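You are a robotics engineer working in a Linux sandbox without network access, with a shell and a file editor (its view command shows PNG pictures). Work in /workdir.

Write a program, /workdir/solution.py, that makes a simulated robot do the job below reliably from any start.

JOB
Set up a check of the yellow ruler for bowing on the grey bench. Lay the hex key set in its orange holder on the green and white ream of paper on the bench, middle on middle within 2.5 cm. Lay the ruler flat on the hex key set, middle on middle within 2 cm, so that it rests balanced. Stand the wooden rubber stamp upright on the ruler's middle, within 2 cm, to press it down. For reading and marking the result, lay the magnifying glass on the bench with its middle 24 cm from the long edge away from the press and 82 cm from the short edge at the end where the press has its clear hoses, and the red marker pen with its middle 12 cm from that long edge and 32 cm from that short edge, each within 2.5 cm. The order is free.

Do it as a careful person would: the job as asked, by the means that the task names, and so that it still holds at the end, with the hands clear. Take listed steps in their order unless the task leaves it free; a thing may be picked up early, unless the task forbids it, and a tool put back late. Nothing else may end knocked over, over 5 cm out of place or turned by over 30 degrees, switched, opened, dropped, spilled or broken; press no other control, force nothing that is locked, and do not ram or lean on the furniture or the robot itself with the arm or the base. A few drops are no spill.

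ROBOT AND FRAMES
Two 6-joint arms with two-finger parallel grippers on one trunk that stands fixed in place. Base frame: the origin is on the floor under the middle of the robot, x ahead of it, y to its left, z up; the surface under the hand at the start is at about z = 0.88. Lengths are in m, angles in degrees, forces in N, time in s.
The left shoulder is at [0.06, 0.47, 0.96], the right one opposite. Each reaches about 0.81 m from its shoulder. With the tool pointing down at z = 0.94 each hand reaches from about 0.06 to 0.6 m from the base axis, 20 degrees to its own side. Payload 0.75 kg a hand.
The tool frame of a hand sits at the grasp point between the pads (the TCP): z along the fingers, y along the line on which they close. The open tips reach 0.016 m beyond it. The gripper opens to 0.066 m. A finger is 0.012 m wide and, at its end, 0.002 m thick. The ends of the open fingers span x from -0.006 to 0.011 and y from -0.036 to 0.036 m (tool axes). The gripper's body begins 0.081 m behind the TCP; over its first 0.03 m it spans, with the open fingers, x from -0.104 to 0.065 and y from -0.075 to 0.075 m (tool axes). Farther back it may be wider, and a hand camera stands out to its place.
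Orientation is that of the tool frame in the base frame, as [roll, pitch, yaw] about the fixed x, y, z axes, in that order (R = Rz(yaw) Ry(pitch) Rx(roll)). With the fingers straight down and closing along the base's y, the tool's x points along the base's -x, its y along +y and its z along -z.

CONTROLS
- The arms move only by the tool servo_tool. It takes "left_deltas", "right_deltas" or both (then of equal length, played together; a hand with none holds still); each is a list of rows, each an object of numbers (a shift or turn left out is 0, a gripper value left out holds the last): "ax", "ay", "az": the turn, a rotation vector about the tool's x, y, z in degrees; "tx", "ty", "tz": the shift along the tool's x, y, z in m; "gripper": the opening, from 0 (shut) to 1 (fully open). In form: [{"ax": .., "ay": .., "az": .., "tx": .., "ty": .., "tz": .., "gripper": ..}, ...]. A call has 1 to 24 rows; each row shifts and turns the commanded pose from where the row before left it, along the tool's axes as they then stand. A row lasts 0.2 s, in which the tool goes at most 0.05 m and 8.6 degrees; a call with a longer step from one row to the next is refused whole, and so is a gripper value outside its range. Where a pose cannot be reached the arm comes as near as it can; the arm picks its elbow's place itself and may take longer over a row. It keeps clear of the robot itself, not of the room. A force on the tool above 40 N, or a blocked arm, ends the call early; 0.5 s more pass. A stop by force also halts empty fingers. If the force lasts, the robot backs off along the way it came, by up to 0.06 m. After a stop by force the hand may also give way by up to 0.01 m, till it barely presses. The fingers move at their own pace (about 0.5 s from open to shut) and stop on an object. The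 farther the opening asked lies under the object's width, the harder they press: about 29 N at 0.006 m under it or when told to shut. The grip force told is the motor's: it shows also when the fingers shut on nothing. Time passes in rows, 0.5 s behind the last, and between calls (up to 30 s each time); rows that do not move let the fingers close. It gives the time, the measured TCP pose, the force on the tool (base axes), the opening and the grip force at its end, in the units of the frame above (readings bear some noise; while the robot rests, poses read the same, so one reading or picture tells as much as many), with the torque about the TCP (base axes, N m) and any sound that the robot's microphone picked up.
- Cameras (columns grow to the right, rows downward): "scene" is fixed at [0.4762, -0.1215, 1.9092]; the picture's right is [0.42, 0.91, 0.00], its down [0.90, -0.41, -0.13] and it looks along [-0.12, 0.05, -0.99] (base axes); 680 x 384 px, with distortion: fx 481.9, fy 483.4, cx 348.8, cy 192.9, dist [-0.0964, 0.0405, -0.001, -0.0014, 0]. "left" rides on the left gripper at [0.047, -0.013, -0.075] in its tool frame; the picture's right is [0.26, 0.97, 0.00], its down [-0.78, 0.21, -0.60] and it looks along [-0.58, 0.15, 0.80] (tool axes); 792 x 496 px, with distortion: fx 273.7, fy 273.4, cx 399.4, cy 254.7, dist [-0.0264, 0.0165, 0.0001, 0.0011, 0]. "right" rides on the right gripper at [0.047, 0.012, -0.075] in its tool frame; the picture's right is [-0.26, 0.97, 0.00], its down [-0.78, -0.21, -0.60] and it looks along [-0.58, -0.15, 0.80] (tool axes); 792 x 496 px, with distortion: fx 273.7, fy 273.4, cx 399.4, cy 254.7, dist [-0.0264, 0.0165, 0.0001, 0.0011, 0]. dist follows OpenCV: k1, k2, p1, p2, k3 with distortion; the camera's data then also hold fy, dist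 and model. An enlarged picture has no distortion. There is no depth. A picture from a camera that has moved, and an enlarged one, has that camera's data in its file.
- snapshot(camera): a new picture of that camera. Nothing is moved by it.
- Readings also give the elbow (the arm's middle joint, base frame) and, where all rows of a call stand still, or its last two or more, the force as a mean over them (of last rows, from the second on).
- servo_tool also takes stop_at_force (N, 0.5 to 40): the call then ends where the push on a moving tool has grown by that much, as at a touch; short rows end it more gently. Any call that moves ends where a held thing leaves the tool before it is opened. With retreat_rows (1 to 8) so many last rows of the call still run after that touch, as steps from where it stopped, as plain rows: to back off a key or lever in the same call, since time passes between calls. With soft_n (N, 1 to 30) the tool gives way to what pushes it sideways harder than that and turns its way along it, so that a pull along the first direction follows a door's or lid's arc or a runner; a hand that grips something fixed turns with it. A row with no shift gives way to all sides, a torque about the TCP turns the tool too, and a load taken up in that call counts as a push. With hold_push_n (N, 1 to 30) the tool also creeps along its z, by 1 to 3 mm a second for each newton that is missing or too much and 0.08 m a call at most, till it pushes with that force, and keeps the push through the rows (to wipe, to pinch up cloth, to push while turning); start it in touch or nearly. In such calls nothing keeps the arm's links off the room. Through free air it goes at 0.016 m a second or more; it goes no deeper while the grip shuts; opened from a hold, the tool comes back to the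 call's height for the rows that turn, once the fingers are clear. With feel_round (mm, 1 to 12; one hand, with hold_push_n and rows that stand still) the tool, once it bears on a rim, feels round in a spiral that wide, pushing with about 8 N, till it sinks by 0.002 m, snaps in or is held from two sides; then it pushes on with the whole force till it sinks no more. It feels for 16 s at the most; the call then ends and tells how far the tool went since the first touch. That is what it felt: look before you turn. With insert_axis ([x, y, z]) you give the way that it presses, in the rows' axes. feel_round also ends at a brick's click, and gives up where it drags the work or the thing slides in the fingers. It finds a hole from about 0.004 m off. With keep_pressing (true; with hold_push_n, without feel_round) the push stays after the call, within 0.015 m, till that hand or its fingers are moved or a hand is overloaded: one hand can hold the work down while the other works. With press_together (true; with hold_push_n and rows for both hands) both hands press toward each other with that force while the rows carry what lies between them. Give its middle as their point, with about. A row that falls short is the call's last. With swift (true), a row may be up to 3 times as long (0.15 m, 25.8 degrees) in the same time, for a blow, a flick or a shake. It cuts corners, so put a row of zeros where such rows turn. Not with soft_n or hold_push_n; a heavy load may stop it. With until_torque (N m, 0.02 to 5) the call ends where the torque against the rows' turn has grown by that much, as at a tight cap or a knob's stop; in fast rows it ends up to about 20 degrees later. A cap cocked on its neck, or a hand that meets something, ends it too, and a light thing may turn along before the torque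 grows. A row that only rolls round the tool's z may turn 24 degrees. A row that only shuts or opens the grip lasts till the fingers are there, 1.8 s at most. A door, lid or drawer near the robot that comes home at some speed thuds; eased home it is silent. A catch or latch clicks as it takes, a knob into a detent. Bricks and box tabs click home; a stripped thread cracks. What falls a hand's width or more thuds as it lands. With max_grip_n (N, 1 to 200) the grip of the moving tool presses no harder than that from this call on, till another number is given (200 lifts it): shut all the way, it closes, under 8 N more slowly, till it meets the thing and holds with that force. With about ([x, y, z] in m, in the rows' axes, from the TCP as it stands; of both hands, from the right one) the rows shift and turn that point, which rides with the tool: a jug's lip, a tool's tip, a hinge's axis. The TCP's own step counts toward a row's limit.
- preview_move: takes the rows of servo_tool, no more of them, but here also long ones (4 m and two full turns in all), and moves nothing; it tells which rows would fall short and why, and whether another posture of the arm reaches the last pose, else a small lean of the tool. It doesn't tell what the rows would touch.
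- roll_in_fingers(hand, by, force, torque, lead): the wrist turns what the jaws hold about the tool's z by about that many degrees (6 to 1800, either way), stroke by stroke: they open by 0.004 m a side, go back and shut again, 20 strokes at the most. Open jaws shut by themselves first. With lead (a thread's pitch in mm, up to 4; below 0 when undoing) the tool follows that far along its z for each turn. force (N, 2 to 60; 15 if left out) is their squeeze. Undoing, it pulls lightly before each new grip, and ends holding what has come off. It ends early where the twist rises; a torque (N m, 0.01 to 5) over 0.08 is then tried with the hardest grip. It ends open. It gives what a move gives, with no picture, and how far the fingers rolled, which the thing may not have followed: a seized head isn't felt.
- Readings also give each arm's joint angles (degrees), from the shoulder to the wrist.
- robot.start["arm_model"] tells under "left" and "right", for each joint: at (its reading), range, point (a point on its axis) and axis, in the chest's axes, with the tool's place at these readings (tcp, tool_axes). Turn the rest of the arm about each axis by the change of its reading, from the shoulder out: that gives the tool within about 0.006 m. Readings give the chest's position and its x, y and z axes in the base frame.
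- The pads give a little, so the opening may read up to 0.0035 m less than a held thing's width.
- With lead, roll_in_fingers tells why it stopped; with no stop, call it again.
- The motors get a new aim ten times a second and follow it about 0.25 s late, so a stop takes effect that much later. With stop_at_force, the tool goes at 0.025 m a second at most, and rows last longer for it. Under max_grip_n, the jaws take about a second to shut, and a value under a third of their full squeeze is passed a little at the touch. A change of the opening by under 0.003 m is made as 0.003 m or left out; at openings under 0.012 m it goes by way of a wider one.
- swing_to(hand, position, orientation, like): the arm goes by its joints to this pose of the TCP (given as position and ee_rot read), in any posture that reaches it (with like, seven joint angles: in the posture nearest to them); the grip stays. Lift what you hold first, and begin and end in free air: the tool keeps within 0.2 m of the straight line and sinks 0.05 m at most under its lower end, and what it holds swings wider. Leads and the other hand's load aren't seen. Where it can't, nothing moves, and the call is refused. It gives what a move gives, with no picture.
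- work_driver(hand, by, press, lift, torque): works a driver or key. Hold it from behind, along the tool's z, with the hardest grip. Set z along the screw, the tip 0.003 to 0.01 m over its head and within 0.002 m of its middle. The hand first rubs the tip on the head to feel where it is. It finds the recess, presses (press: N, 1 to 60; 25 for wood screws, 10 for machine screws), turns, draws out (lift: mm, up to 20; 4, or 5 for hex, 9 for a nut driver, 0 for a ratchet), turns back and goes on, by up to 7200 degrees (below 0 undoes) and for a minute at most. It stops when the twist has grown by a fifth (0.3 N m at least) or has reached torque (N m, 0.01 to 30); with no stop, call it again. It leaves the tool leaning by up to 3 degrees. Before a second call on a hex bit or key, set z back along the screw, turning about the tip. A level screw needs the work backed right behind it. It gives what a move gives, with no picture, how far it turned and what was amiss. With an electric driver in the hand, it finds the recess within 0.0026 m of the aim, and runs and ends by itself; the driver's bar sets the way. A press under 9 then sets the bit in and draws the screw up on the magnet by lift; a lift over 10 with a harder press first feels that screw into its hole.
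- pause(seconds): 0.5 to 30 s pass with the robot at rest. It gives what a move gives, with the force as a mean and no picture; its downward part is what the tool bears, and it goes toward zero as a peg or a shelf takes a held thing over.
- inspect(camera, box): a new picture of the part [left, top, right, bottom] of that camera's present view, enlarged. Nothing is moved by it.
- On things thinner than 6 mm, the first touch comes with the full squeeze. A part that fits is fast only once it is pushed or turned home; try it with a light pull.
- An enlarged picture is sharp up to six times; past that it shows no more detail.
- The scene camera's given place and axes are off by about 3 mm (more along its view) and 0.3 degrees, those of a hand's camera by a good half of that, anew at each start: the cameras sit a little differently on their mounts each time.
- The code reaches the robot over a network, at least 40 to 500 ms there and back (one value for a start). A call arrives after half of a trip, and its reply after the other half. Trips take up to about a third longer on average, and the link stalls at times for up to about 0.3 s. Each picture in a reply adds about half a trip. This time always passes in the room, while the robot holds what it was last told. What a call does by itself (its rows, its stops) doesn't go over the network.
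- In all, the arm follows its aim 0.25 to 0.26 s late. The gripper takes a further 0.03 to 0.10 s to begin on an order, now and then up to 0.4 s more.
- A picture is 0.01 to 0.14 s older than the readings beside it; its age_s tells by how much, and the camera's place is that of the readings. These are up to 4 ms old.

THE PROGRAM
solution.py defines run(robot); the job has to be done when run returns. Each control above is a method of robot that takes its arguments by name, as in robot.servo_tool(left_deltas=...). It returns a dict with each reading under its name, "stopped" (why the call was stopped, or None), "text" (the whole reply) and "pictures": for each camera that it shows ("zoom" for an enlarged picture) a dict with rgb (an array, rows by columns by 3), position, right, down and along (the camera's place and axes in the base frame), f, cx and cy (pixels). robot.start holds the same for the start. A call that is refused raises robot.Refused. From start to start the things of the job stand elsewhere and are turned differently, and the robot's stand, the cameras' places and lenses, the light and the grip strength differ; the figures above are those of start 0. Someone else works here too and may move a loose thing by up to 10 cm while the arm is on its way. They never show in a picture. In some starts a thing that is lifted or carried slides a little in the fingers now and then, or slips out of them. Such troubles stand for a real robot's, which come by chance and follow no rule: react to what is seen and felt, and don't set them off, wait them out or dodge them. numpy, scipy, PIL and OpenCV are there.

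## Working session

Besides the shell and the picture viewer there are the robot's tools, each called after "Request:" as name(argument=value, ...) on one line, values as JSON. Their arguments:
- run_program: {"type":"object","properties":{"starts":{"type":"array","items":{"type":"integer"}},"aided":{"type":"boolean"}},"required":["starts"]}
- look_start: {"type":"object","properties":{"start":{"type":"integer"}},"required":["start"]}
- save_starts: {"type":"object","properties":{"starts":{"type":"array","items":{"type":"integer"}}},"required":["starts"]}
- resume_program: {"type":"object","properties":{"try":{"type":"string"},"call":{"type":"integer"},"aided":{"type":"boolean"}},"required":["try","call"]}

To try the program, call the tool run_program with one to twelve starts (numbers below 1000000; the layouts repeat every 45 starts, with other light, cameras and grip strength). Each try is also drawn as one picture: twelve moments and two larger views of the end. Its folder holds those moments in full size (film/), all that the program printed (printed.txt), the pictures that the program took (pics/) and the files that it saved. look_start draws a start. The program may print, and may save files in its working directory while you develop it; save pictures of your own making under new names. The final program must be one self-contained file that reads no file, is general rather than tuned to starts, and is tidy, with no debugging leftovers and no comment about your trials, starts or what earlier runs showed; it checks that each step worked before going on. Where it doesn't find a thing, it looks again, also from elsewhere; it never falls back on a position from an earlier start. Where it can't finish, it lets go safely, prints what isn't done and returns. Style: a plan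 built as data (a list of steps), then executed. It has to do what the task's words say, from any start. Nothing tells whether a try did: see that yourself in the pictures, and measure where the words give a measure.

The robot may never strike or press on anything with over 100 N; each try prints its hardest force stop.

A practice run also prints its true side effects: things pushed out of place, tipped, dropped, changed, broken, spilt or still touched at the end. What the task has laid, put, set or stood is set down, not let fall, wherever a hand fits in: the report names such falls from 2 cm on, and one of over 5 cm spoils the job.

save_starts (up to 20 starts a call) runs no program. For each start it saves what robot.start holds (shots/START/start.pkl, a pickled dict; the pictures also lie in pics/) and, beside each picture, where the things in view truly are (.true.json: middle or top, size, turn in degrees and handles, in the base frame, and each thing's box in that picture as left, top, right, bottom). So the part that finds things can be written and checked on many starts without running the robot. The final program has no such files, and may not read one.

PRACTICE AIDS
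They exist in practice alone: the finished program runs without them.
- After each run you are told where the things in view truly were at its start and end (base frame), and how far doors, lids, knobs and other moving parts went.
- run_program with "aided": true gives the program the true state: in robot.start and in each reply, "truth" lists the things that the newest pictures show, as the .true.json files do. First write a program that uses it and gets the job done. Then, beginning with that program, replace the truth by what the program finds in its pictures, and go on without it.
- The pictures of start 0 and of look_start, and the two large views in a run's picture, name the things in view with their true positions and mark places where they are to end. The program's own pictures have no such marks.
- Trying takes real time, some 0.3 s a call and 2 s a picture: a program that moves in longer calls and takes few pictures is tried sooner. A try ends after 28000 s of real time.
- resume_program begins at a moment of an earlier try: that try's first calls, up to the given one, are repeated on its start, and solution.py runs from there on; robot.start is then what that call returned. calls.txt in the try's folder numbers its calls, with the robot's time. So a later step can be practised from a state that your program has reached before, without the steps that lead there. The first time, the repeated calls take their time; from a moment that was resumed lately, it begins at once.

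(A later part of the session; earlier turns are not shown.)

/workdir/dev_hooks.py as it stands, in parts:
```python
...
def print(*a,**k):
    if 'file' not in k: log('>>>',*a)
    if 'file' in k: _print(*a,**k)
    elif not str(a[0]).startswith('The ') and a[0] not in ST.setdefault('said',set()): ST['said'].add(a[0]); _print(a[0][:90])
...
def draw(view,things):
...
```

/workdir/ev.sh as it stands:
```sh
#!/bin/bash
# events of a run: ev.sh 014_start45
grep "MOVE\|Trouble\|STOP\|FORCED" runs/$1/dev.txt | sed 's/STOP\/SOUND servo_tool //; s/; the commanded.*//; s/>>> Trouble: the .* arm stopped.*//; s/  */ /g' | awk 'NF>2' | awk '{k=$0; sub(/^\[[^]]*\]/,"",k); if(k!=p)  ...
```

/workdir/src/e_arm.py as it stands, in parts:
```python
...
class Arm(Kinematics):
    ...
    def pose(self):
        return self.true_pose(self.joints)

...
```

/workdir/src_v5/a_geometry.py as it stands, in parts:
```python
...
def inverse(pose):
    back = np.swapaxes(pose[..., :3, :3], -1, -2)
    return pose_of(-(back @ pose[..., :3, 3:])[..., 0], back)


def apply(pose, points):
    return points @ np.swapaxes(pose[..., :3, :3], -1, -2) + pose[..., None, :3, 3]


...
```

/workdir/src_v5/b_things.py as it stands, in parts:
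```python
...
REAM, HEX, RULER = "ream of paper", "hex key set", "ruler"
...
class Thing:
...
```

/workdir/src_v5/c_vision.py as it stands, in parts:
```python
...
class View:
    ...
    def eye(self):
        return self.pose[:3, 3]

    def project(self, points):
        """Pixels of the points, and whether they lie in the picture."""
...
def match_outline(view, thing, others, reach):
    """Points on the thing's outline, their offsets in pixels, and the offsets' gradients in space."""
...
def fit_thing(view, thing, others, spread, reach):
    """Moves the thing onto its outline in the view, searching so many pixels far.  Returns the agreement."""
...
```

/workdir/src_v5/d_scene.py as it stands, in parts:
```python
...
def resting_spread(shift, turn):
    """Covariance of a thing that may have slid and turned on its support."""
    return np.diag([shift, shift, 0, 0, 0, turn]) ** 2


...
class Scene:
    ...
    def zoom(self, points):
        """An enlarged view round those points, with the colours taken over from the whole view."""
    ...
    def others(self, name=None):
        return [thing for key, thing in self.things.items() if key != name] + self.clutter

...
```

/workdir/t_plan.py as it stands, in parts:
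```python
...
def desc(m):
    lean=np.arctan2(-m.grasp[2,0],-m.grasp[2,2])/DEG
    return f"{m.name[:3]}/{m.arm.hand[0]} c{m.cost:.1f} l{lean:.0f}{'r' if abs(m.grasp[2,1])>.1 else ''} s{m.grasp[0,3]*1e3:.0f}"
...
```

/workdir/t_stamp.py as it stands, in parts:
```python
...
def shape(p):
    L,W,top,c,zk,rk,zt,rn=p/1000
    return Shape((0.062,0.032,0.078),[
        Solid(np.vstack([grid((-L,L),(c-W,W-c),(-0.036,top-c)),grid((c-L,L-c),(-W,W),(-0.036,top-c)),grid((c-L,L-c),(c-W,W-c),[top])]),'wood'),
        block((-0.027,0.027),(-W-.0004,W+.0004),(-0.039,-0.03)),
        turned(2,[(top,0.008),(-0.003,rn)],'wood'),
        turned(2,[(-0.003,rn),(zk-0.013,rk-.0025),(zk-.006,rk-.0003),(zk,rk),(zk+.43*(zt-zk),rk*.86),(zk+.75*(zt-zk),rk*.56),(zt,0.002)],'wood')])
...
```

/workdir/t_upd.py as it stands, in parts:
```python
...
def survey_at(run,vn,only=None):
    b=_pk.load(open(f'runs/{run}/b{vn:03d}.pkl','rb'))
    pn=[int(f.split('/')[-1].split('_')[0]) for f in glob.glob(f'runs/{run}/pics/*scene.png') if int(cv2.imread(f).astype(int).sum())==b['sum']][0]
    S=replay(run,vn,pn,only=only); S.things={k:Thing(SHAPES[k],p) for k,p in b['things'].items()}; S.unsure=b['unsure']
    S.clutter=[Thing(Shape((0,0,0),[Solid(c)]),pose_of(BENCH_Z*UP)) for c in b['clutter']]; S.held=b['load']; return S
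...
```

```bash
cd /workdir && for s in 181 164 182; do echo == $s; ./ev.sh 028_start$s | cut -c1-150; done; grep -h RSS runs/028*/dev.txt | awk '{print $NF}' | xargs; grep -A1 "survey v" runs/028_start181/dev.txt | cut -c1-260 | grep -v '^--'
```

```text
== 181
[11 t3] MOVE hex key set left cost 0.7 lean 30 up 1 roll 0 s -1 to [514.4 34.2 946.5] yaw -40
[77 t72] MOVE marker pen left cost 0.2 lean 0 up 1 roll 0 s 2 to [384.4 191.9 889.2] yaw -0
[85 t94] >>> Trouble: the marker pen is not where it was.
[109 t104] MOVE hex key set left cost 0.5 lean 38 up 1 roll 0 s -2 to [514.4 34.3 946.5] yaw -40
[176 t170] MOVE hex key set left cost 0.4 lean 38 up 1 roll 0 s 2 to [514.5 34.3 946.5] yaw 140
[248 t240] MOVE hex key set left cost 0.4 lean 38 up 1 roll 0 s 2 to [514.3 34.3 946.5] yaw 140
[318 t309] MOVE marker pen left cost 0.2 lean 0 up 1 roll 0 s 2 to [384.4 191.9 889.2] yaw -0
[385 t377] MOVE ruler right cost 1.6 lean 38 up 1 roll 0 s -18 to [526.1 24.2 962. ] yaw 50
[412 t419] >>> Trouble: the hex key set is not where it was.
[430 t424] MOVE ruler right cost 4.8 lean 38 up 1 roll 0 s -18 to [ 320. -100. 881.5] yaw 100
[477 t464] MOVE ruler right cost 1.4 lean 38 up 1 roll 0 s -18 to [526.9 23.5 962. ] yaw 50
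[545 t531] MOVE magnifying glass right cost 1.5 lean 23 up 1 roll 0 s 8 to [ 498. -308.3 889. ] yaw 40
[614 t594] MOVE rubber stamp right cost 1.8 lean 52 up 1 roll 0 s 2 to [ 527.5 25. 1002.5] yaw -110
== 164
[11 t3] MOVE ream of paper left cost 0.3 SLIDE lean 30 up 1 roll 0 s -27 to [453.4 45.1 906.2] yaw 172
[36 t44] stopped in row 2 (left hand): the force on the tool passed its limit at 40 N (the readings are from after the stop)
[48 t54] MOVE ream of paper left cost 0.4 SLIDE lean 30 up 1 roll 0 s 33 to [453.1 51.7 906.2] yaw 171
[88 t99] MOVE hex key set left cost 0.5 lean 15 up 1 roll 0 s 1 to [453.6 46.8 946.5] yaw -48
[95 t115] >>> Trouble: the hex key set is not where it was.
[106 t123] MOVE hex key set left cost 0.2 lean 15 up 1 roll 0 s 1 to [453.6 46.9 946.5] yaw -48
[156 t185] MOVE marker pen left cost 1.9 lean 15 up 1 roll 0 s -44 to [336.3 193.2 889.2] yaw -8
[176 t212] stopped in row 2 (left hand): the force on the tool passed its limit at 46 N (the readings are from after the stop)
[186 t220] MOVE marker pen left cost 2.6 lean -15 up 1 roll 0 s 53 to [340.7 194.4 889.2] yaw 172
[255 t304] MOVE ruler right cost 1.5 lean 38 up 1 roll 0 s 18 to [451.7 47.7 962. ] yaw -128
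[287 t356] >>> Trouble: the hex key set is not where it was.
[294 t362] MOVE ruler right cost 0.2 lean 38 up 1 roll 0 s 18 to [451.7 47.7 962. ] yaw -128
[330 t403] MOVE rubber stamp right cost 1.3 lean 45 up 1 roll 0 s -2 to [ 451.3 47.9 1002.5] yaw 43
[385 t469] MOVE magnifying glass right cost 1.3 lean 23 up 1 roll 0 s 8 to [ 451.5 -311.4 889. ] yaw 43
== 182
[10 t4] MOVE hex key set left cost 1.4 lean 45 up 1 roll 0 s -3 to [507.9 -36.1 946.5] yaw -49
[64 t99] MOVE marker pen left cost 0.0 lean 0 up 1 roll 0 s 2 to [392.3 153.8 889.2] yaw -39
[120 t188] MOVE ruler right cost 0.6 lean 30 up 1 roll 0 s -1 to [507.9 -34.9 962. ] yaw 41
[144 t235] stopped in row 13 (right hand): the held thing left the tool
[155 t245] MOVE ruler right cost 0.6 lean 30 up 1 roll 0 s -1 to [507.9 -34.8 962. ] yaw 41
[162 t262] >>> Trouble: the ruler is not where it was.
[173 t272] MOVE ruler right cost 0.5 lean 30 up 1 roll 0 s -1 to [507.9 -34.8 962. ] yaw 41
[198 t318] stopped in row 9 (right hand): the held thing left the tool
[210 t330] MOVE ruler right cost 0.5 lean 30 up 1 roll 0 s -1 to [507.9 -34.8 962. ] yaw 41
[268 t419] MOVE rubber stamp right cost 0.6 lean 38 up 1 roll 0 s -1 to [ 506.4 -34.2 1002.5] yaw 21
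[323 t504] MOVE magnifying glass right cost 1.9 lean -15 up 1 roll 0 s 11 to [ 507.2 -345. 889. ] yaw 71
302 301 311 311 310 310 304 313 310 310 305 310
[11 t3] survey v1  rea:0.514,0.034,0.880,-0 hex:0.348,0.242,0.880,-1 rul:0.368,-0.164,0.880,0 rub:0.435,-0.244,0.880,0 mag:0.371,-0.389,0.880,-0 mar:0.460,0.381,0.880,-0
[11 t3]    miss {'hex': 266, 'mar': 203, 'mag': 156}
[77 t72] survey v13  rea:0.514,0.034,0.880,-0 rul:0.368,-0.164,0.880,0 rub:0.435,-0.244,0.880,0 mag:0.371,-0.389,0.880,-0 mar:0.460,0.381,0.880,-0 hex:0.527,0.024,0.932,-40
[77 t72]    miss {'hex': 16, 'mar': 203, 'rul': 246, 'mag': 156}
[109 t104] survey v18  rea:0.514,0.034,0.880,-0 rul:0.368,-0.164,0.880,0 rub:0.435,-0.244,0.880,0 mag:0.371,-0.389,0.880,-0 hex:0.533,0.019,0.932,-40 mar:0.443,0.440,0.880,-13
[109 t104]    miss {'hex': 25, 'mar': 255, 'mag': 156}
[176 t170] survey v29  rea:0.514,0.034,0.880,-0 rul:0.368,-0.164,0.880,0 rub:0.435,-0.244,0.880,0 mag:0.371,-0.389,0.880,-0 mar:0.443,0.440,0.880,-13 hex:0.485,0.061,0.932,139
[176 t170]    miss {'hex': 40, 'mar': 255, 'mag': 156}
[248 t240] survey v40  rea:0.514,0.034,0.880,-0 rul:0.368,-0.164,0.880,0 rub:0.435,-0.244,0.880,0 mag:0.371,-0.389,0.880,-0 mar:0.443,0.440,0.880,-13 hex:0.529,0.021,0.932,139
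[248 t240]    miss {'hex': 19, 'mar': 255, 'mag': 156}
[318 t309] survey v51  rea:0.514,0.034,0.880,-0 rul:0.368,-0.164,0.880,0 rub:0.435,-0.244,0.880,0 mag:0.371,-0.389,0.880,-0 mar:0.443,0.440,0.880,-13 hex:0.528,0.023,0.932,139
[318 t309]    miss {'hex': 18, 'mar': 255, 'rul': 246, 'mag': 156}
[385 t377] survey v62  rea:0.514,0.034,0.880,-0 rul:0.368,-0.164,0.880,0 rub:0.435,-0.244,0.880,0 mag:0.371,-0.389,0.880,-0 hex:0.526,0.024,0.932,139 mar:0.385,0.191,0.880,0
[385 t377]    miss {'hex': 15, 'mar': 1, 'rul': 246, 'mag': 156}
[430 t424] survey v70  rea:0.514,0.034,0.880,-0 rub:0.435,-0.244,0.880,0 mag:0.371,-0.389,0.880,-0 hex:0.533,0.018,0.932,139 mar:0.385,0.191,0.880,0
[430 t424]    miss {'hex': 25, 'mar': 1, 'mag': 156}
[477 t464] survey v76  rea:0.514,0.034,0.880,-0 rub:0.435,-0.244,0.880,0 mag:0.371,-0.389,0.880,-0 hex:0.527,0.023,0.932,139 mar:0.385,0.191,0.880,0 rul:0.319,-0.099,0.880,100
[477 t464]    miss {'hex': 17, 'mar': 1, 'rul': 241, 'mag': 156}
[545 t531] survey v87  rea:0.514,0.034,0.880,0 rub:0.435,-0.244,0.880,0 mag:0.371,-0.389,0.880,-0 hex:0.530,0.021,0.932,139 mar:0.385,0.191,0.880,0 rul:0.528,0.025,0.961,50
[545 t531]    miss {'hex': 21, 'mar': 1, 'mag': 156}
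[614 t594] survey v98  rea:0.514,0.034,0.880,0 rub:0.435,-0.244,0.880,0 hex:0.527,0.024,0.932,139 mar:0.385,0.191,0.880,0 rul:0.527,0.025,0.961,50 mag:0.500,-0.307,0.880,40
[614 t594]    miss {'hex': 16, 'mar': 1, 'rul': 1, 'rub': 285, 'mag': 4}
[682 t664] survey v109  rea:0.514,0.034,0.880,0 hex:0.528,0.022,0.932,139 mar:0.385,0.191,0.880,0 rul:0.528,0.025,0.961,50 mag:0.500,-0.307,0.880,40 rub:0.526,0.022,0.963,-114
[682 t664]    miss {'hex': 18, 'mar': 1, 'rul': 3, 'rub': 3, 'mag': 4}
```

```bash
cd /workdir && cat zz.py; cat src/c_vision.py; python3 zz.py 028_start181:13 028_start181:29 028_start181:1 028_start181:109
```

```text
import sys,glob,cv2,numpy as np,re
# zz.py run:call ... : the scene picture (enlarged round the ream) of the survey that ended at that call
from lib import *
ims=[]
for a in sys.argv[1:]:
    run,vn=a.split(':'); v,T,_=load_view(run,int(vn)); t=T.get(HEX,T[REAM]); c=v.project(t.pose[:3,3])[0].astype(int)*4
    im=draw(v,list(T.values()),3,4); ims.append(cv2.resize(im[max(0,c[1]-260):c[1]+260,max(0,c[0]-400):c[0]+400],(600,390)))
while len(ims)%2: ims.append(0*ims[0])
cv2.imwrite('pics/m.jpg',np.vstack([np.hstack(ims[i:i+2]) for i in range(0,len(ims),2)]))

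# -------------------------------------------------------------------------------------- vision

def ramp(value, low, high):
    return np.clip((value - low) / (high - low), 0, 1)


# How well a colour fits a tint, from log(red / green), log(green / blue) and log(brightness),
# all taken against the bench's grey.
TINTS = {
    "yellow": lambda a, b, l: ramp(b, 0.2, 0.5) * ramp(a, -0.2, -0.08) * ramp(a / np.maximum(b, 0.1), 0.55, 0.35),
    "orange": lambda a, b, l: ramp(a, 0.08, 0.28) * ramp(b, 0.02, 0.14) * ramp(a / np.maximum(b, 0.1), 0.45, 0.7),
    "wood": lambda a, b, l: (ramp(a + b, 0.18, 0.48) * ramp(b, 0.06, 0.16) * ramp(a / np.maximum(b, 0.1), 0.25, 0.45)
                             * ramp(a / np.maximum(b, 0.1), 1.5, 1.05)),
    "red": lambda a, b, l: ramp(a, 0.2, 0.6) * ramp(b / np.maximum(a, 0.1), 0.55, 0.3),
    "green": lambda a, b, l: ramp(b - a, 0.14, 0.34) * ramp(a, -0.02, -0.1),
    "blue": lambda a, b, l: ramp(-a - b, 0.1, 0.24) * ramp(l, -0.3, -0.1),
    "white": lambda a, b, l: ramp(l, 0.1, 0.3) * ramp(np.abs(a) + np.abs(b), 0.28, 0.16),
    "dark": lambda a, b, l: ramp(l, -0.45, -0.85) * ramp(np.abs(a) + np.abs(b), 0.45, 0.25),
}
# Mixes of red, green and blue, one of which falls sharply at a tint's border.
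CONTRASTS = {"yellow": [(0.5, 0.5, -1)], "orange": [(1, -0.4, -0.6)], "wood": [(1, 0, -1), (0, -0.5, 0)],
             "red": [(1, -0.5, -0.5)], "green": [(-0.7, 0.6, -0.5)], "blue": [(-0.6, 0.1, 1)],
             "white": [(0.3, 0.4, 0.3)], "dark": [(-0.3, -0.4, -0.3)]}
# The colourless tints are also known by a step in log(brightness) against what lies just outside.
LIGHT_STEPS = {"white": 0.08, "dark": -0.22}


class View:
    """A picture with its camera.  blockers are things that may hide others in it."""

    def __init__(self, picture, blockers=()):
        self.image = picture["rgb"].astype(np.float32)
        self.focal = np.array([picture["f"], picture.get("fy", picture["f"])])
        self.centre = np.array([picture["cx"], picture["cy"]])
        self.lens = np.asarray(picture.get("dist", np.zeros(5)), float)
        axes = np.c_[picture["right"], picture["down"], picture["along"]]
        self.pose = pose_of(picture["position"], Rotation.from_matrix(axes).as_matrix())
        self.size = np.array(self.image.shape[1::-1])
        self.blockers, self.grey = list(blockers), np.full(3, 160.0)

    @property
    def eye(self):
        return self.pose[:3, 3]

    def project(self, points):
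        """Pixels of the points, and whether they lie in the picture."""
        local = (points - self.eye) @ self.pose[:3, :3]
        x, y = (local[..., k] / np.maximum(local[..., 2], 1e-4) for k in (0, 1))
        k1, k2, p1, p2 = self.lens[:4]
        r2 = x * x + y * y
        gain = 1 + k1 * r2 + k2 * r2 * r2
        pixels = self.centre + self.focal * np.stack([x * gain + 2 * p1 * x * y + p2 * (r2 + 2 * x * x),
                                                      y * gain + 2 * p2 * x * y + p1 * (r2 + 2 * y * y)], -1)
        inside = (local[..., 2] > 0.01) & (r2 < 3) & ((pixels > 1) & (pixels < self.size - 2)).all(-1)
        return pixels, inside

    def at_height(self, pose, height):
        """The pose moved along its line of sight to that height."""
        ray = pose[:3, 3] - self.eye
        return shifted(pose, ray * (height - pose[2, 3]) / ray[2])

    def colours(self, pixels):
        """Colours at a 2-d array of pixels."""
        pixels = np.clip(pixels, -9, 9999).astype(np.float32)
        return cv2.remap(self.image, pixels[..., 0], pixels[..., 1], cv2.INTER_LINEAR, borderMode=cv2.BORDER_REPLICATE)

    def shows(self, points, things=()):
        """Pixels of the points, and whether nothing known keeps them from being seen."""
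        pixels, seen = self.project(points)
        for thing in (*self.blockers, *things):
            seen[seen] = thing.entry(self.eye, points[seen]) > 0.999
        return pixels, seen

    def balance(self, on_bench, things):
        """Takes the bench's grey from the colourless pixels that should show the bare bench."""
        pixels = grid(np.linspace(0.02, 0.98, 56), np.linspace(0.02, 0.98, 36)) * self.size
        rays = np.c_[(pixels - self.centre) / self.focal, np.ones(len(pixels))] @ self.pose[:3, :3].T
        points = self.eye + rays * (BENCH_Z - self.eye[2]) / np.minimum(rays[:, 2:], -0.01)
        pixels, seen = self.shows(points[on_bench(points) & (rays[:, 2] < -0.2)], things)
        if seen.sum() >= 20:
            colours = self.colours(pixels[seen][None])[0]
            colours = colours[(np.ptp(np.log(colours + 6), axis=1) < 0.25) & (colours.mean(1) > 60)]
            if len(colours) >= 10:
                level = np.log(colours.mean(1))
                self.grey = np.median(colours[np.abs(level - np.sort(level)[int(0.4 * len(level))]) < 0.12], 0)

    def tones(self, colours):
        logs = np.log((colours + 6) / (self.grey + 6))
        return logs[..., 0] - logs[..., 1], logs[..., 1] - logs[..., 2], logs.mean(-1)

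    def tones_at(self, points):
        """Tones at a 2-d array of points, and whether those can be seen."""
        pixels, seen = self.shows(points)
        return np.array(self.tones(self.colours(pixels))), seen


def outline_points(view, thing, part, others, spacing):
    """Visible points on the part's outline, their pixels, and the outward direction in the picture."""
    rotation = thing.pose[:3, :3]
    start, end, outward = part.outline((view.eye - thing.pose[:3, 3]) @ rotation)
    counts = np.maximum(1, np.linalg.norm(end - start, axis=1) // spacing).astype(int)
    edge = np.repeat(np.arange(len(counts)), counts)
    share = (np.arange(len(edge)) - (np.cumsum(counts) - counts)[edge] + 0.5) / counts[edge]
    points = apply(thing.pose, start[edge] + share[:, None] * (end - start)[edge])
    along, outward = (end - start)[edge] @ rotation.T, outward[edge] @ rotation.T
    normal = np.cross(along, points - view.eye)
    normal *= (np.sign((normal * outward).sum(1)) / np.linalg.norm(normal, axis=1))[:, None]
    pixels, seen = view.shows(points + 0.0008 * normal, others)
    if isinstance(part, Solid):
        seen[seen] = np.isinf(thing.entry(view.eye, (points + 0.0008 * normal)[seen], but=part))
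    points, along = points[seen], along[seen] / np.linalg.norm(along[seen], axis=1)[:, None]
    pixels = view.project(points)[0]
    tangent = view.project(points + 1e-4 * along)[0] - pixels
    across = tangent[:, ::-1] * (1, -1) / np.maximum(np.linalg.norm(tangent, axis=1), 1e-9)[:, None]
    across *= np.sign(((view.project(points + 1e-4 * normal[seen])[0] - pixels) * across).sum(1))[:, None]
    return points, pixels, across


def border_offsets(view, tint, pixels, across, reach):
    """How many pixels farther out the tint's border truly lies (nan where there is none)."""
    steps = np.arange(-reach - 4, reach + 5)
    colours = view.colours(pixels[:, None] + steps[:, None] * across[:, None])
    redness, yellowness, light = view.tones(colours)
    fit = TINTS[tint](redness, yellowness, light)
    inner = np.maximum(fit[:, 1:-7], np.maximum(fit[:, 2:-6], fit[:, 3:-5]))
    outer = np.minimum(fit[:, 5:-3], np.minimum(fit[:, 6:-2], fit[:, 7:-1]))
    border = (inner > 0.5) & (inner - outer > 0.45)
    if tint in LIGHT_STEPS:
        step = light[:, 2:-6] - light[:, 6:-2]
        border |= ((step / LIGHT_STEPS[tint] > 1)
                   & (TINTS[tint](redness[:, 2:-6], yellowness[:, 2:-6], light[:, 2:-6] + step) > 0.5))
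    value = colours / view.grey @ np.array(CONTRASTS[tint], np.float32).T
    fall = (value[:, :-2] - value[:, 2:]).max(-1)
    before, slope, after = fall[:, 2:-4], fall[:, 3:-3], fall[:, 4:-2]
    border &= (slope >= before) & (slope >= after) & (slope > 0.02)
    score = border * np.sqrt(np.abs(slope)) / (1 + (1.5 * steps[4:-4] / reach) ** 2)
    rows, best = np.arange(len(pixels)), score.argmax(1)
    before, slope, after = before[rows, best], slope[rows, best], after[rows, best]
    offsets = best - reach + 0.5 * (after - before) / np.maximum(2 * slope - before - after, 1e-6)
    found = pixels + offsets[:, None] * across
    return np.where(border[rows, best] & ((found > 2) & (found < view.size - 3)).all(1), offsets, np.nan)


def match_outline(view, thing, others, reach):
    """Points on the thing's outline, their offsets in pixels, and the offsets' gradients in space."""
    spacing = np.clip(np.linalg.norm(thing.shape.size) / 60, 0.002, 0.005)
    found = [(np.zeros((0, 3)), np.zeros(0), np.zeros((0, 3)))]
    for part in thing.shape.seen:
        points, pixels, across = outline_points(view, thing, part, others, spacing)
        if len(points):
            gradient = np.stack([((view.project(points + 1e-4 * axis)[0] - pixels) * across).sum(1) / 1e-4
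                                 for axis in np.eye(3)], 1)
            found.append((points, border_offsets(view, part.tint, pixels, across, reach), gradient))
    return [np.concatenate(column) for column in zip(*found)]


def fit_twist(matches, pivot, spread, moved, reach):
    """The twist about the pivot that best explains the matches, given its prior covariance (spread)
    and the twist already made.  Returns it with its information matrix."""
    points, offsets, gradient = (column[np.isfinite(matches[1])] for column in matches)
    rows = np.c_[gradient, np.cross(points - pivot, gradient)]
    noise = np.hypot(0.7, 0.0005 * np.linalg.norm(gradient, axis=1))
    twist = np.zeros(6)
    for width in np.geomspace(max(reach / 2, 1.5), max(reach / 8, 1.0), 5):
        weight = 0.1 / noise ** 2 / (1 + ((offsets - rows @ twist) / np.maximum(width, 1.5 * noise)) ** 2) ** 2
        information = rows.T @ (weight[:, None] * rows)
        pull = rows.T @ (weight * (offsets + rows @ moved))
        twist = spread @ np.linalg.solve(np.eye(6) + information @ spread, pull) - moved
    return twist, information


def agreement(view, thing, others):
    """The share of the thing's outline that shows where it should, with extra weight on its ends or sides,
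    whichever are worse.  None if too little of it is in view."""
    points, offsets, gradient = match_outline(view, thing, others, 8)
    if len(points) < 15:
        return None
    scale = np.linalg.norm(gradient, axis=1)
    agree = np.abs(np.nan_to_num(offsets, nan=99)) < 3 * np.hypot(0.7, 0.0005 * scale)
    facing = (gradient @ thing.pose[:3, :2] / scale[:, None]).T ** 2
    return (agree.mean() + min([agree.mean()] + [row @ agree / row.sum() for row in facing if row.sum() > 3])) / 2


def narrowing(reach):
    return [max(4, int(reach * 0.6 ** k)) for k in range(int(np.log(max(reach, 5) / 4) / 0.5) + 3)]


def fit_thing(view, thing, others, spread, reach):
    """Moves the thing onto its outline in the view, searching so many pixels far.  Returns the agreement."""
    moved = np.zeros(6)
    for width in narrowing(reach):
        twist, _ = fit_twist(match_outline(view, thing, others, width), thing.pose[:3, 3], spread, moved, width)
        thing.pose, moved = twisted(thing.pose, twist), moved + twist
    return agreement(view, thing, others) or 0.0


def fit_camera(view, things, spread, reach):
    """Moves the view's camera, and the blockers that ride with it, till the things lie on their outlines.
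    Returns the information matrix of its pose and the share of the outlines that were found."""
    moved = np.zeros(6)
    for width in narrowing(reach):
        found = [match_outline(view, thing, [other for other in things if other is not thing], width)
                 for thing in things]
        points, offsets, gradient = [np.concatenate(column) for column in zip(*found)]
        twist, information = fit_twist((points, offsets, -gradient), view.eye, spread, moved, width)
        change = twisted(view.pose, twist) @ inverse(view.pose)
        view.pose, moved = change @ view.pose, moved + twist
        view.blockers = [Thing(blocker.shape, change @ blocker.pose) for blocker in view.blockers]
    return information, np.isfinite(offsets).sum() / max(len(offsets), 40)
```

View /workdir/pics/m.jpg

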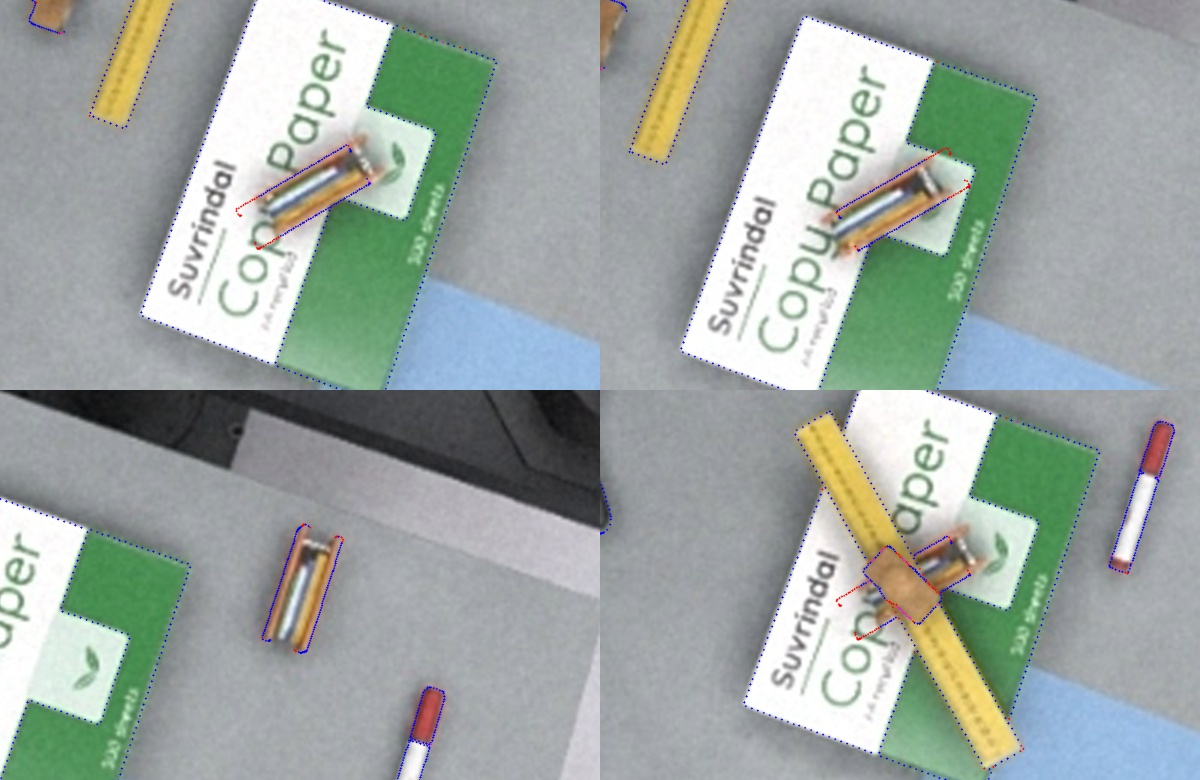

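```bash
cd /workdir && cat t_upd.py; ls runs/028_start181/pics | head -30; grep -n "target moved\|check v" runs/028_start181/dev.txt | sed -n '1,200p' | grep "hex" | cut -c1-170 | sed -n '20,60p'
```

```text
from t_tip import *
import re
def pic_of(run,call):
    """number of the scene picture of the survey that ended at that call"""
    c=[l.split() for l in open(f'runs/{run}/calls.txt')]; 
    return c
def replay(run,vn,pn,set_=None,only=None):
    S=scene_at(run,vn,pn); r=S.refine
    def refine(n,p):
        s,t=r(n,p)
        if n in (only or SHAPES): print('   ',n[:3],desc(Thing(SHAPES[n],p)),'->',round(s,2),desc(t),int(S.last.focal[0]))
        return s,t
    S.refine=refine
    for k,p in (set_ or {}).items(): S.things[k]=Thing(SHAPES[k],p); S.unsure.add(k)
    return S
def survey_at(run,vn,only=None):
    b=_pk.load(open(f'runs/{run}/b{vn:03d}.pkl','rb'))
    pn=[int(f.split('/')[-1].split('_')[0]) for f in glob.glob(f'runs/{run}/pics/*scene.png') if int(cv2.imread(f).astype(int).sum())==b['sum']][0]
    S=replay(run,vn,pn,only=only); S.things={k:Thing(SHAPES[k],p) for k,p in b['things'].items()}; S.unsure=b['unsure']
    S.clutter=[Thing(Shape((0,0,0),[Solid(c)]),pose_of(BENCH_Z*UP)) for c in b['clutter']]; S.held=b['load']; return S
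import pickle as _pk
if __name__=='__main__':
    run,vn=sys.argv[1].split(':'); only=[k for k in SHAPES if any(k.startswith(a) for a in sys.argv[2:])]
    S=survey_at(run,int(vn),only); S.update([k for k in SHAPES if k!=S.held])
    for k,t in S.things.items(): print(k[:3],desc(t))
    if only and only[0] in S.things: t=S.things[only[0]]; cv2.imwrite('pics/m.jpg',cv2.resize(draw(S.zoom(apply(t.pose,t.shape.corners)),list(S.things.values()),8,2),None,fx=.75,fy=.75,interpolation=cv2.INTER_AREA))
000_left.json
000_left.png
000_right.json
000_right.png
000_scene.json
000_scene.png
003_scene.json
003_scene.png
004_zoom.json
004_zoom.png
005_zoom.json
005_zoom.png
006_zoom.json
006_zoom.png
007_zoom.json
007_zoom.png
008_zoom.json
008_zoom.png
009_zoom.json
009_zoom.png
010_zoom.json
010_zoom.png
012_zoom.json
012_zoom.png
015_left.json
015_left.png
019_scene.json
019_scene.png
020_left.json
020_left.png
225:[325 t330]     check v54 {'rea': 1.0, 'rul': 1.0, 'rub': 0.97, 'mag': 1.0, 'hex': 0.67}
243:[343 t350]     check v57 {'rea': 1.0, 'rul': 1.0, 'rub': 0.97, 'mag': 1.0, 'hex': 0.64}
271:[390 t393]     check v64 {'rea': 1.0, 'rul': 1.0, 'rub': 0.97, 'mag': 1.0, 'hex': 0.63, 'mar': 0.97}
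275:[393 t396]     check v66 {'rea': 1.0, 'rul': 1.0, 'rub': 0.97, 'mag': 1.0, 'hex': 0.63, 'mar': 0.97}
292:[412 t419]     check v69 {'rea': 0.99, 'rub': 0.95, 'mag': 1.0, 'hex': 0.48, 'mar': 0.97}
300:[432 t434]     check v71 {'rea': 1.0, 'rub': 0.96, 'mag': 1.0, 'hex': 0.64, 'mar': 0.97}
330:[481 t478]     check v77 {'rea': 1.0, 'rub': 0.96, 'mag': 1.0, 'hex': 0.66, 'mar': 0.97, 'rul': 0.92}
334:[484 t481]     check v79 {'rea': 1.0, 'rub': 0.96, 'mag': 1.0, 'hex': 0.66, 'mar': 0.97, 'rul': 1.0}
351:[505 t505]     check v82 {'rea': 0.99, 'rub': 0.94, 'mag': 1.0, 'hex': 0.5, 'mar': 0.97}
353:[506 t505]     shares {'rea': 0.91, 'hex': 0.19} target moved [0. 0. 0.]
360:[510 t509]     shares {'rea': 0.9, 'hex': 0.05} target moved [0. 0. 0.]
377:[549 t544]     check v88 {'rea': 0.98, 'rub': 0.97, 'mag': 1.0, 'hex': 0.56, 'mar': 0.97, 'rul': 0.96}
381:[553 t547]     check v90 {'rea': 0.98, 'rub': 0.97, 'mag': 1.0, 'hex': 0.53, 'mar': 0.97, 'rul': 0.97}
398:[571 t566]     check v93 {'rea': 0.98, 'rub': 0.97, 'hex': 0.56, 'mar': 0.97, 'rul': 0.96}
426:[619 t610]     check v99 {'rea': 0.98, 'rub': 0.97, 'hex': 0.58, 'mar': 0.97, 'rul': 0.96, 'mag': 1.0}
428:[620 t610]     shares {'rea': 0.92, 'rub': 0.96, 'hex': 0.06, 'rul': 0.0} target moved [0.  0.  0.2]
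430:[623 t612]     check v101 {'rea': 0.98, 'rub': 0.97, 'hex': 0.58, 'mar': 0.97, 'rul': 0.96, 'mag': 1.0}
449:[639 t634]     check v104 {'rea': 0.98, 'hex': 0.49, 'mar': 0.97, 'rul': 0.92, 'mag': 0.95}
458:[645 t638]     shares {'rea': 0.98, 'hex': 0.41, 'rul': 0.96} target moved [-0.8 -1.4  0.1]
```

```bash
cd /workdir && cat t_tip.py; python3 t_upd.py 028_start181:13 hex; cp pics/m.jpg pics/m1.jpg; python3 t_upd.py 028_start181:29 hex; python3 - <<'E'
import cv2,numpy as np
a,b=cv2.imread('/workdir/pics/m1.jpg'),cv2.imread('/workdir/pics/m.jpg'); print(a.shape,b.shape)
cv2.imwrite('/workdir/pics/m.jpg',np.hstack([cv2.resize(x,(700,int(700*a.shape[0]/a.shape[1]))) for x in (a,b)]))
E
```

```text
from lib import *
import sys,time
# t_tip.py run scene_pic_no name : re-search one thing using the saved zooms after that scene picture
def scene_at(run,vn,pn):
    class F:
        zs=[load_pic(f) for f in sorted(glob.glob(f'runs/{run}/pics/*zoom.png')) if pn<int(f.split('/')[-1].split('_')[0])<pn+25]
    S=Scene(None); v,S.things,S.edges=load_view(run,vn); S.take_view(View(load_pic(f'runs/{run}/pics/{pn:03d}_scene.png')),'scene')
    def zoom(points):
        best=(0,S.view)
        for z in F.zs:
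            zv=View(z); zv.grey=S.view.grey
            if zv.project(points)[1].all() and zv.focal[0]>best[0]:
                (near,a),(far,b)=zv.project(MAP[::2,::2]),S.view.project(MAP[::2,::2]); zv.grey=S.view.grey*np.median((zv.colours(near)+1)[a&b]/(S.view.colours(far)+1)[a&b],0); best=(zv.focal[0],zv)
        S.last=best[1]; return best[1]
    S.zoom=zoom; return S
def desc(t): return f"{(t.pose[:3,3]*1e3).round()} rpy {Rotation.from_matrix(t.pose[:3,:3]).as_euler('xyz',degrees=True).round()}" if t else 'None'
if __name__=='__main__':
    from mont import mont
    ims=[]
    for a in sys.argv[1:]:
        run,vn,pn,name=a.split(','); name=[k for k in SHAPES if k.startswith(name)][0]
        S=scene_at(run,int(vn),int(pn)); old=S.things.pop(name,None); r=S.refine
        def refine(n,p):
            s,t=r(n,p); print('   ',desc(Thing(SHAPES[n],p)),'->',round(s,2),desc(t),int(S.last.focal[0])); return s,t
        S.refine=refine; t0=time.time(); S.search(name); t=S.things.get(name); print(a,'old',desc(old),'new',desc(t),round(time.time()-t0,1))
        if t:
            v=S.zoom(apply(t.pose,t.shape.corners)); im=draw(v,list(S.things.values())); 
            if v is S.view: c=v.project(t.pose[:3,3])[0].astype(int); im=draw(v,list(S.things.values()),scale=3)[max(0,3*c[1]-190):3*c[1]+190,max(0,3*c[0]-300):3*c[0]+300]
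            ims.append(cv2.resize(im,(600,380)))
    while len(ims)%2: ims.append(0*ims[0])
    cv2.imwrite('pics/m.jpg',np.vstack([np.hstack(ims[i:i+2]) for i in range(0,len(ims),2)]))
    hex [515.  33. 946.] rpy [  0.   0. -40.] -> 0.63 [525.  26. 946.] rpy [  0.   0. -40.] 2185
    hex [513.  35. 946.] rpy [  0.   0. 140.] -> 0.63 [525.  26. 946.] rpy [  0.   0. 140.] 2185
    hex [476.  65. 946.] rpy [  0.   0. 140.] -> 0.55 [490.  56. 946.] rpy [  0.   0. 140.] 2185
    hex [551.   2. 946.] rpy [  0.   0. 140.] -> 0.41 [556.  -1. 946.] rpy [  0.   0. 139.] 2185
    hex [513.  35. 950.] rpy [ 90.   0. 140.] -> 0.37 [517.  38. 950.] rpy [ 90.   0. 140.] 2185
    hex [ 412. -252.  898.] rpy [90.  0. 10.] -> 0.2 [ 413. -239.  898.] rpy [90.  0.  0.] 2431
    hex [ 461. -242.  898.] rpy [90.  0. 10.] -> 0.21 [ 458. -239.  898.] rpy [90.  0.  0.] 2431
    hex [525.  26. 946.] rpy [  0.   0. -40.] -> 0.63 [525.  26. 946.] rpy [  0.   0. -40.] 2185
    hex [513.  35. 946.] rpy [  0.   0. 140.] -> 0.63 [525.  26. 946.] rpy [  0.   0. 140.] 2185
    hex [476.  65. 946.] rpy [  0.   0. 140.] -> 0.55 [490.  56. 946.] rpy [  0.   0. 140.] 2185
    hex [551.   2. 946.] rpy [  0.   0. 140.] -> 0.41 [556.  -1. 946.] rpy [  0.   0. 139.] 2185
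    hex [513.  35. 950.] rpy [ 90.   0. 140.] -> 0.37 [517.  38. 950.] rpy [ 90.   0. 140.] 2185
    hex [ 412. -252.  898.] rpy [90.  0. 10.] -> 0.2 [ 413. -239.  898.] rpy [90.  0.  0.] 2431
    hex [ 461. -242.  898.] rpy [90.  0. 10.] -> 0.21 [ 458. -239.  898.] rpy [90.  0.  0.] 2431
rea [514.  34. 906.] rpy [ 0.  0. -0.]
rul [ 368. -164.  882.] rpy [0. 0. 0.]
rub [ 435. -244.  919.] rpy [0. 0. 0.]
mag [ 371. -389.  889.] rpy [ 0.  0. -0.]
mar [460. 381. 889.] rpy [ 0.  0. -0.]
hex [525.  26. 946.] rpy [  0.   0. -40.]
    hex [515.  34. 946.] rpy [  0.   0. -40.] -> 0.54 [515.  35. 946.] rpy [  0.   0. -41.] 2188
    hex [494.  51. 946.] rpy [  0.   0. 140.] -> 0.62 [485.  61. 946.] rpy [  0.   0. 139.] 2188
    hex [457.  84. 946.] rpy [  0.   0. 140.] -> 0.53 [469.  75. 946.] rpy [  0.   0. 139.] 2188
    hex [532.  18. 946.] rpy [  0.   0. 140.] -> 0.45 [531.  22. 946.] rpy [  0.   0. 139.] 2188
    hex [495.  51. 950.] rpy [ 90.   0. 140.] -> 0.37 [498.  55. 950.] rpy [ 90.   0. 139.] 2188
    hex [ 459. -242.  898.] rpy [90.  0. 10.] -> 0.21 [ 458. -239.  898.] rpy [90.  0.  2.] 2431
    hex [ 409. -252.  898.] rpy [90.  0. 10.] -> 0.17 [ 413. -245.  898.] rpy [90.  0.  8.] 2431
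    hex [485.  61. 946.] rpy [  0.   0. 139.] -> 0.62 [485.  61. 946.] rpy [  0.   0. 139.] 2188
    hex [494.  51. 946.] rpy [  0.   0. 140.] -> 0.62 [485.  61. 946.] rpy [  0.   0. 139.] 2188
    hex [457.  84. 946.] rpy [  0.   0. 140.] -> 0.53 [469.  75. 946.] rpy [  0.   0. 139.] 2188
    hex [532.  18. 946.] rpy [  0.   0. 140.] -> 0.45 [531.  22. 946.] rpy [  0.   0. 139.] 2188
    hex [495.  51. 950.] rpy [ 90.   0. 140.] -> 0.37 [498.  55. 950.] rpy [ 90.   0. 139.] 2188
    hex [ 459. -242.  898.] rpy [90.  0. 10.] -> 0.21 [ 458. -239.  898.] rpy [90.  0.  2.] 2431
    hex [ 409. -252.  898.] rpy [90.  0. 10.] -> 0.17 [ 413. -245.  898.] rpy [90.  0.  8.] 2431
rea [514.  34. 906.] rpy [ 0.  0. -0.]
rul [ 368. -164.  882.] rpy [0. 0. 0.]
rub [ 435. -244.  919.] rpy [0. 0. 0.]
mag [ 371. -389.  889.] rpy [ 0.  0. -0.]
mar [443. 440. 889.] rpy [  0.   0. -13.]
hex [485.  61. 946.] rpy [  0.   0. 139.]
(578, 1020, 3) (578, 1020, 3)
```

View /workdir/pics/m.jpg

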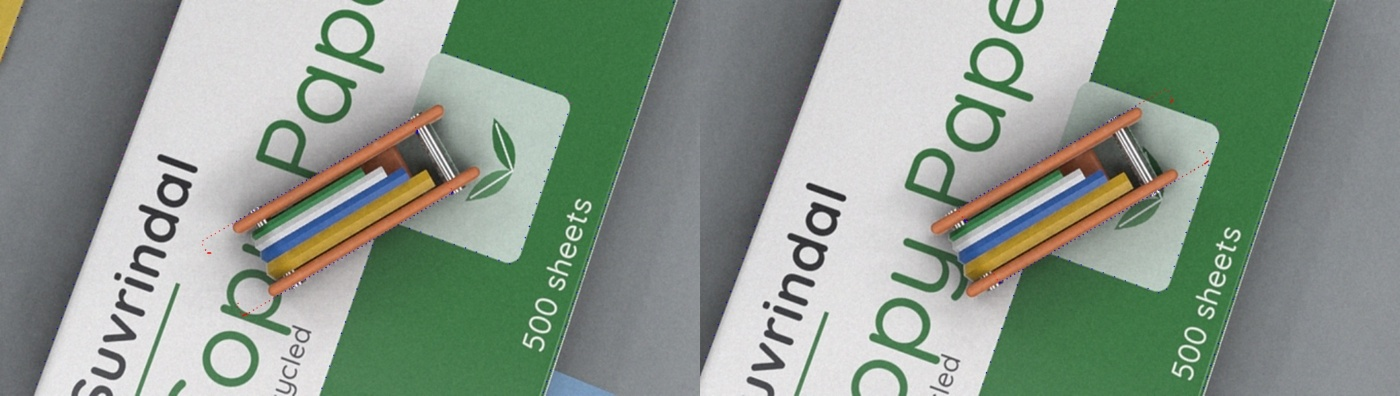

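```bash
cd /workdir && cat > t_hex.py <<'E'
from t_upd import *
run,vn=sys.argv[1].split(':'); S=survey_at(run,int(vn),[]); t=S.things[HEX]; print(desc(t))
v=S.zoom(apply(t.pose,t.shape.corners)); o=S.others(HEX); print('eye in thing',apply(inverse(t.pose),v.eye[None]))
t=Thing(t.shape,t.pose); print(fit_thing(v,t,o,resting_spread(.002,.3),8),desc(t))
p,off,g=match_outline(v,t,o,8); l=apply(inverse(t.pose),p)*1e3; sc=np.linalg.norm(g,axis=1); f=(g@t.pose[:3,0]/sc)**2
for a,b,c,d in zip(l,off,f,sc):
    if c>.2: print(a.round(1),np.round(b,1),round(c,2),round(3*np.hypot(.7,.0005*d),1))
print(len(p),np.isfinite(off).mean())
c=v.project(t.pose[:3,3])[0].astype(int); im=draw(v,[t],8,5)[5*max(0,c[1]-90):5*(c[1]+90),5*(c[0]-130):5*(c[0]+130)]; cv2.imwrite('pics/m.jpg',im)
E
python3 t_hex.py 028_start181:29
```

```text
[515.  34. 946.] rpy [  0.   0. -40.]
eye in thing [[-0.013  0.03   0.993]]
0.5359362696683535 [515.  35. 946.] rpy [  0.   0. -41.]
[52.  13.9 14. ] nan 1.0 4.0
[52.  16.6 14. ] nan 1.0 4.0
[-52.   16.6  14. ] nan 1.0 4.0
[-52.   13.9  14. ] nan 1.0 4.0
[ 52.  -12.5  -7. ] nan 0.29 4.0
[ 52.  -12.5  -5. ] nan 0.29 4.0
[ 52.  -12.5  -3. ] nan 0.29 4.0
[ 52.  -12.5  -1. ] nan 0.29 4.0
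[ 52.  -12.5   1. ] nan 0.29 4.0
[ 52.  -12.5   3. ] nan 0.29 4.0
[ 52.  -12.5   5. ] nan 0.29 4.0
[ 52.  -12.5   7. ] nan 0.29 4.0
[ 52.  -12.5   9. ] nan 0.29 4.0
[ 52.  -12.5  11. ] nan 0.29 4.0
[ 52.  -12.5  13. ] nan 0.29 4.0
[ 52.  -16.6  14. ] nan 1.0 4.0
[ 52.  -13.9  14. ] nan 1.0 4.0
[-52.  -12.5  13. ] 0.6 0.53 4.0
[-52.  -12.5  11. ] 0.3 0.53 4.0
[-52.  -12.5   9. ] 0.4 0.53 4.0
[-52.  -12.5   7. ] 0.4 0.53 4.0
[-52.  -12.5   5. ] 0.3 0.53 3.9
[-52.  -12.5   3. ] 0.3 0.53 3.9
[-52.  -12.5   1. ] 0.2 0.53 3.9
[-52.  -12.5  -1. ] -0.0 0.53 3.9
[-52.  -12.5  -3. ] -0.2 0.53 3.9
[-52.  -12.5  -5. ] -0.3 0.53 3.9
[-52.  -12.5  -7. ] -0.3 0.53 3.9
[-52.  -12.5  -9. ] -0.5 0.53 3.9
[-52.  -12.5 -11. ] -0.9 0.53 3.9
[-52.  -12.5 -13. ] -0.9 0.53 3.9
[-52.  -13.9  14. ] nan 1.0 4.0
[-52.  -16.6  14. ] nan 1.0 4.0
165 0.6484848484848484
```

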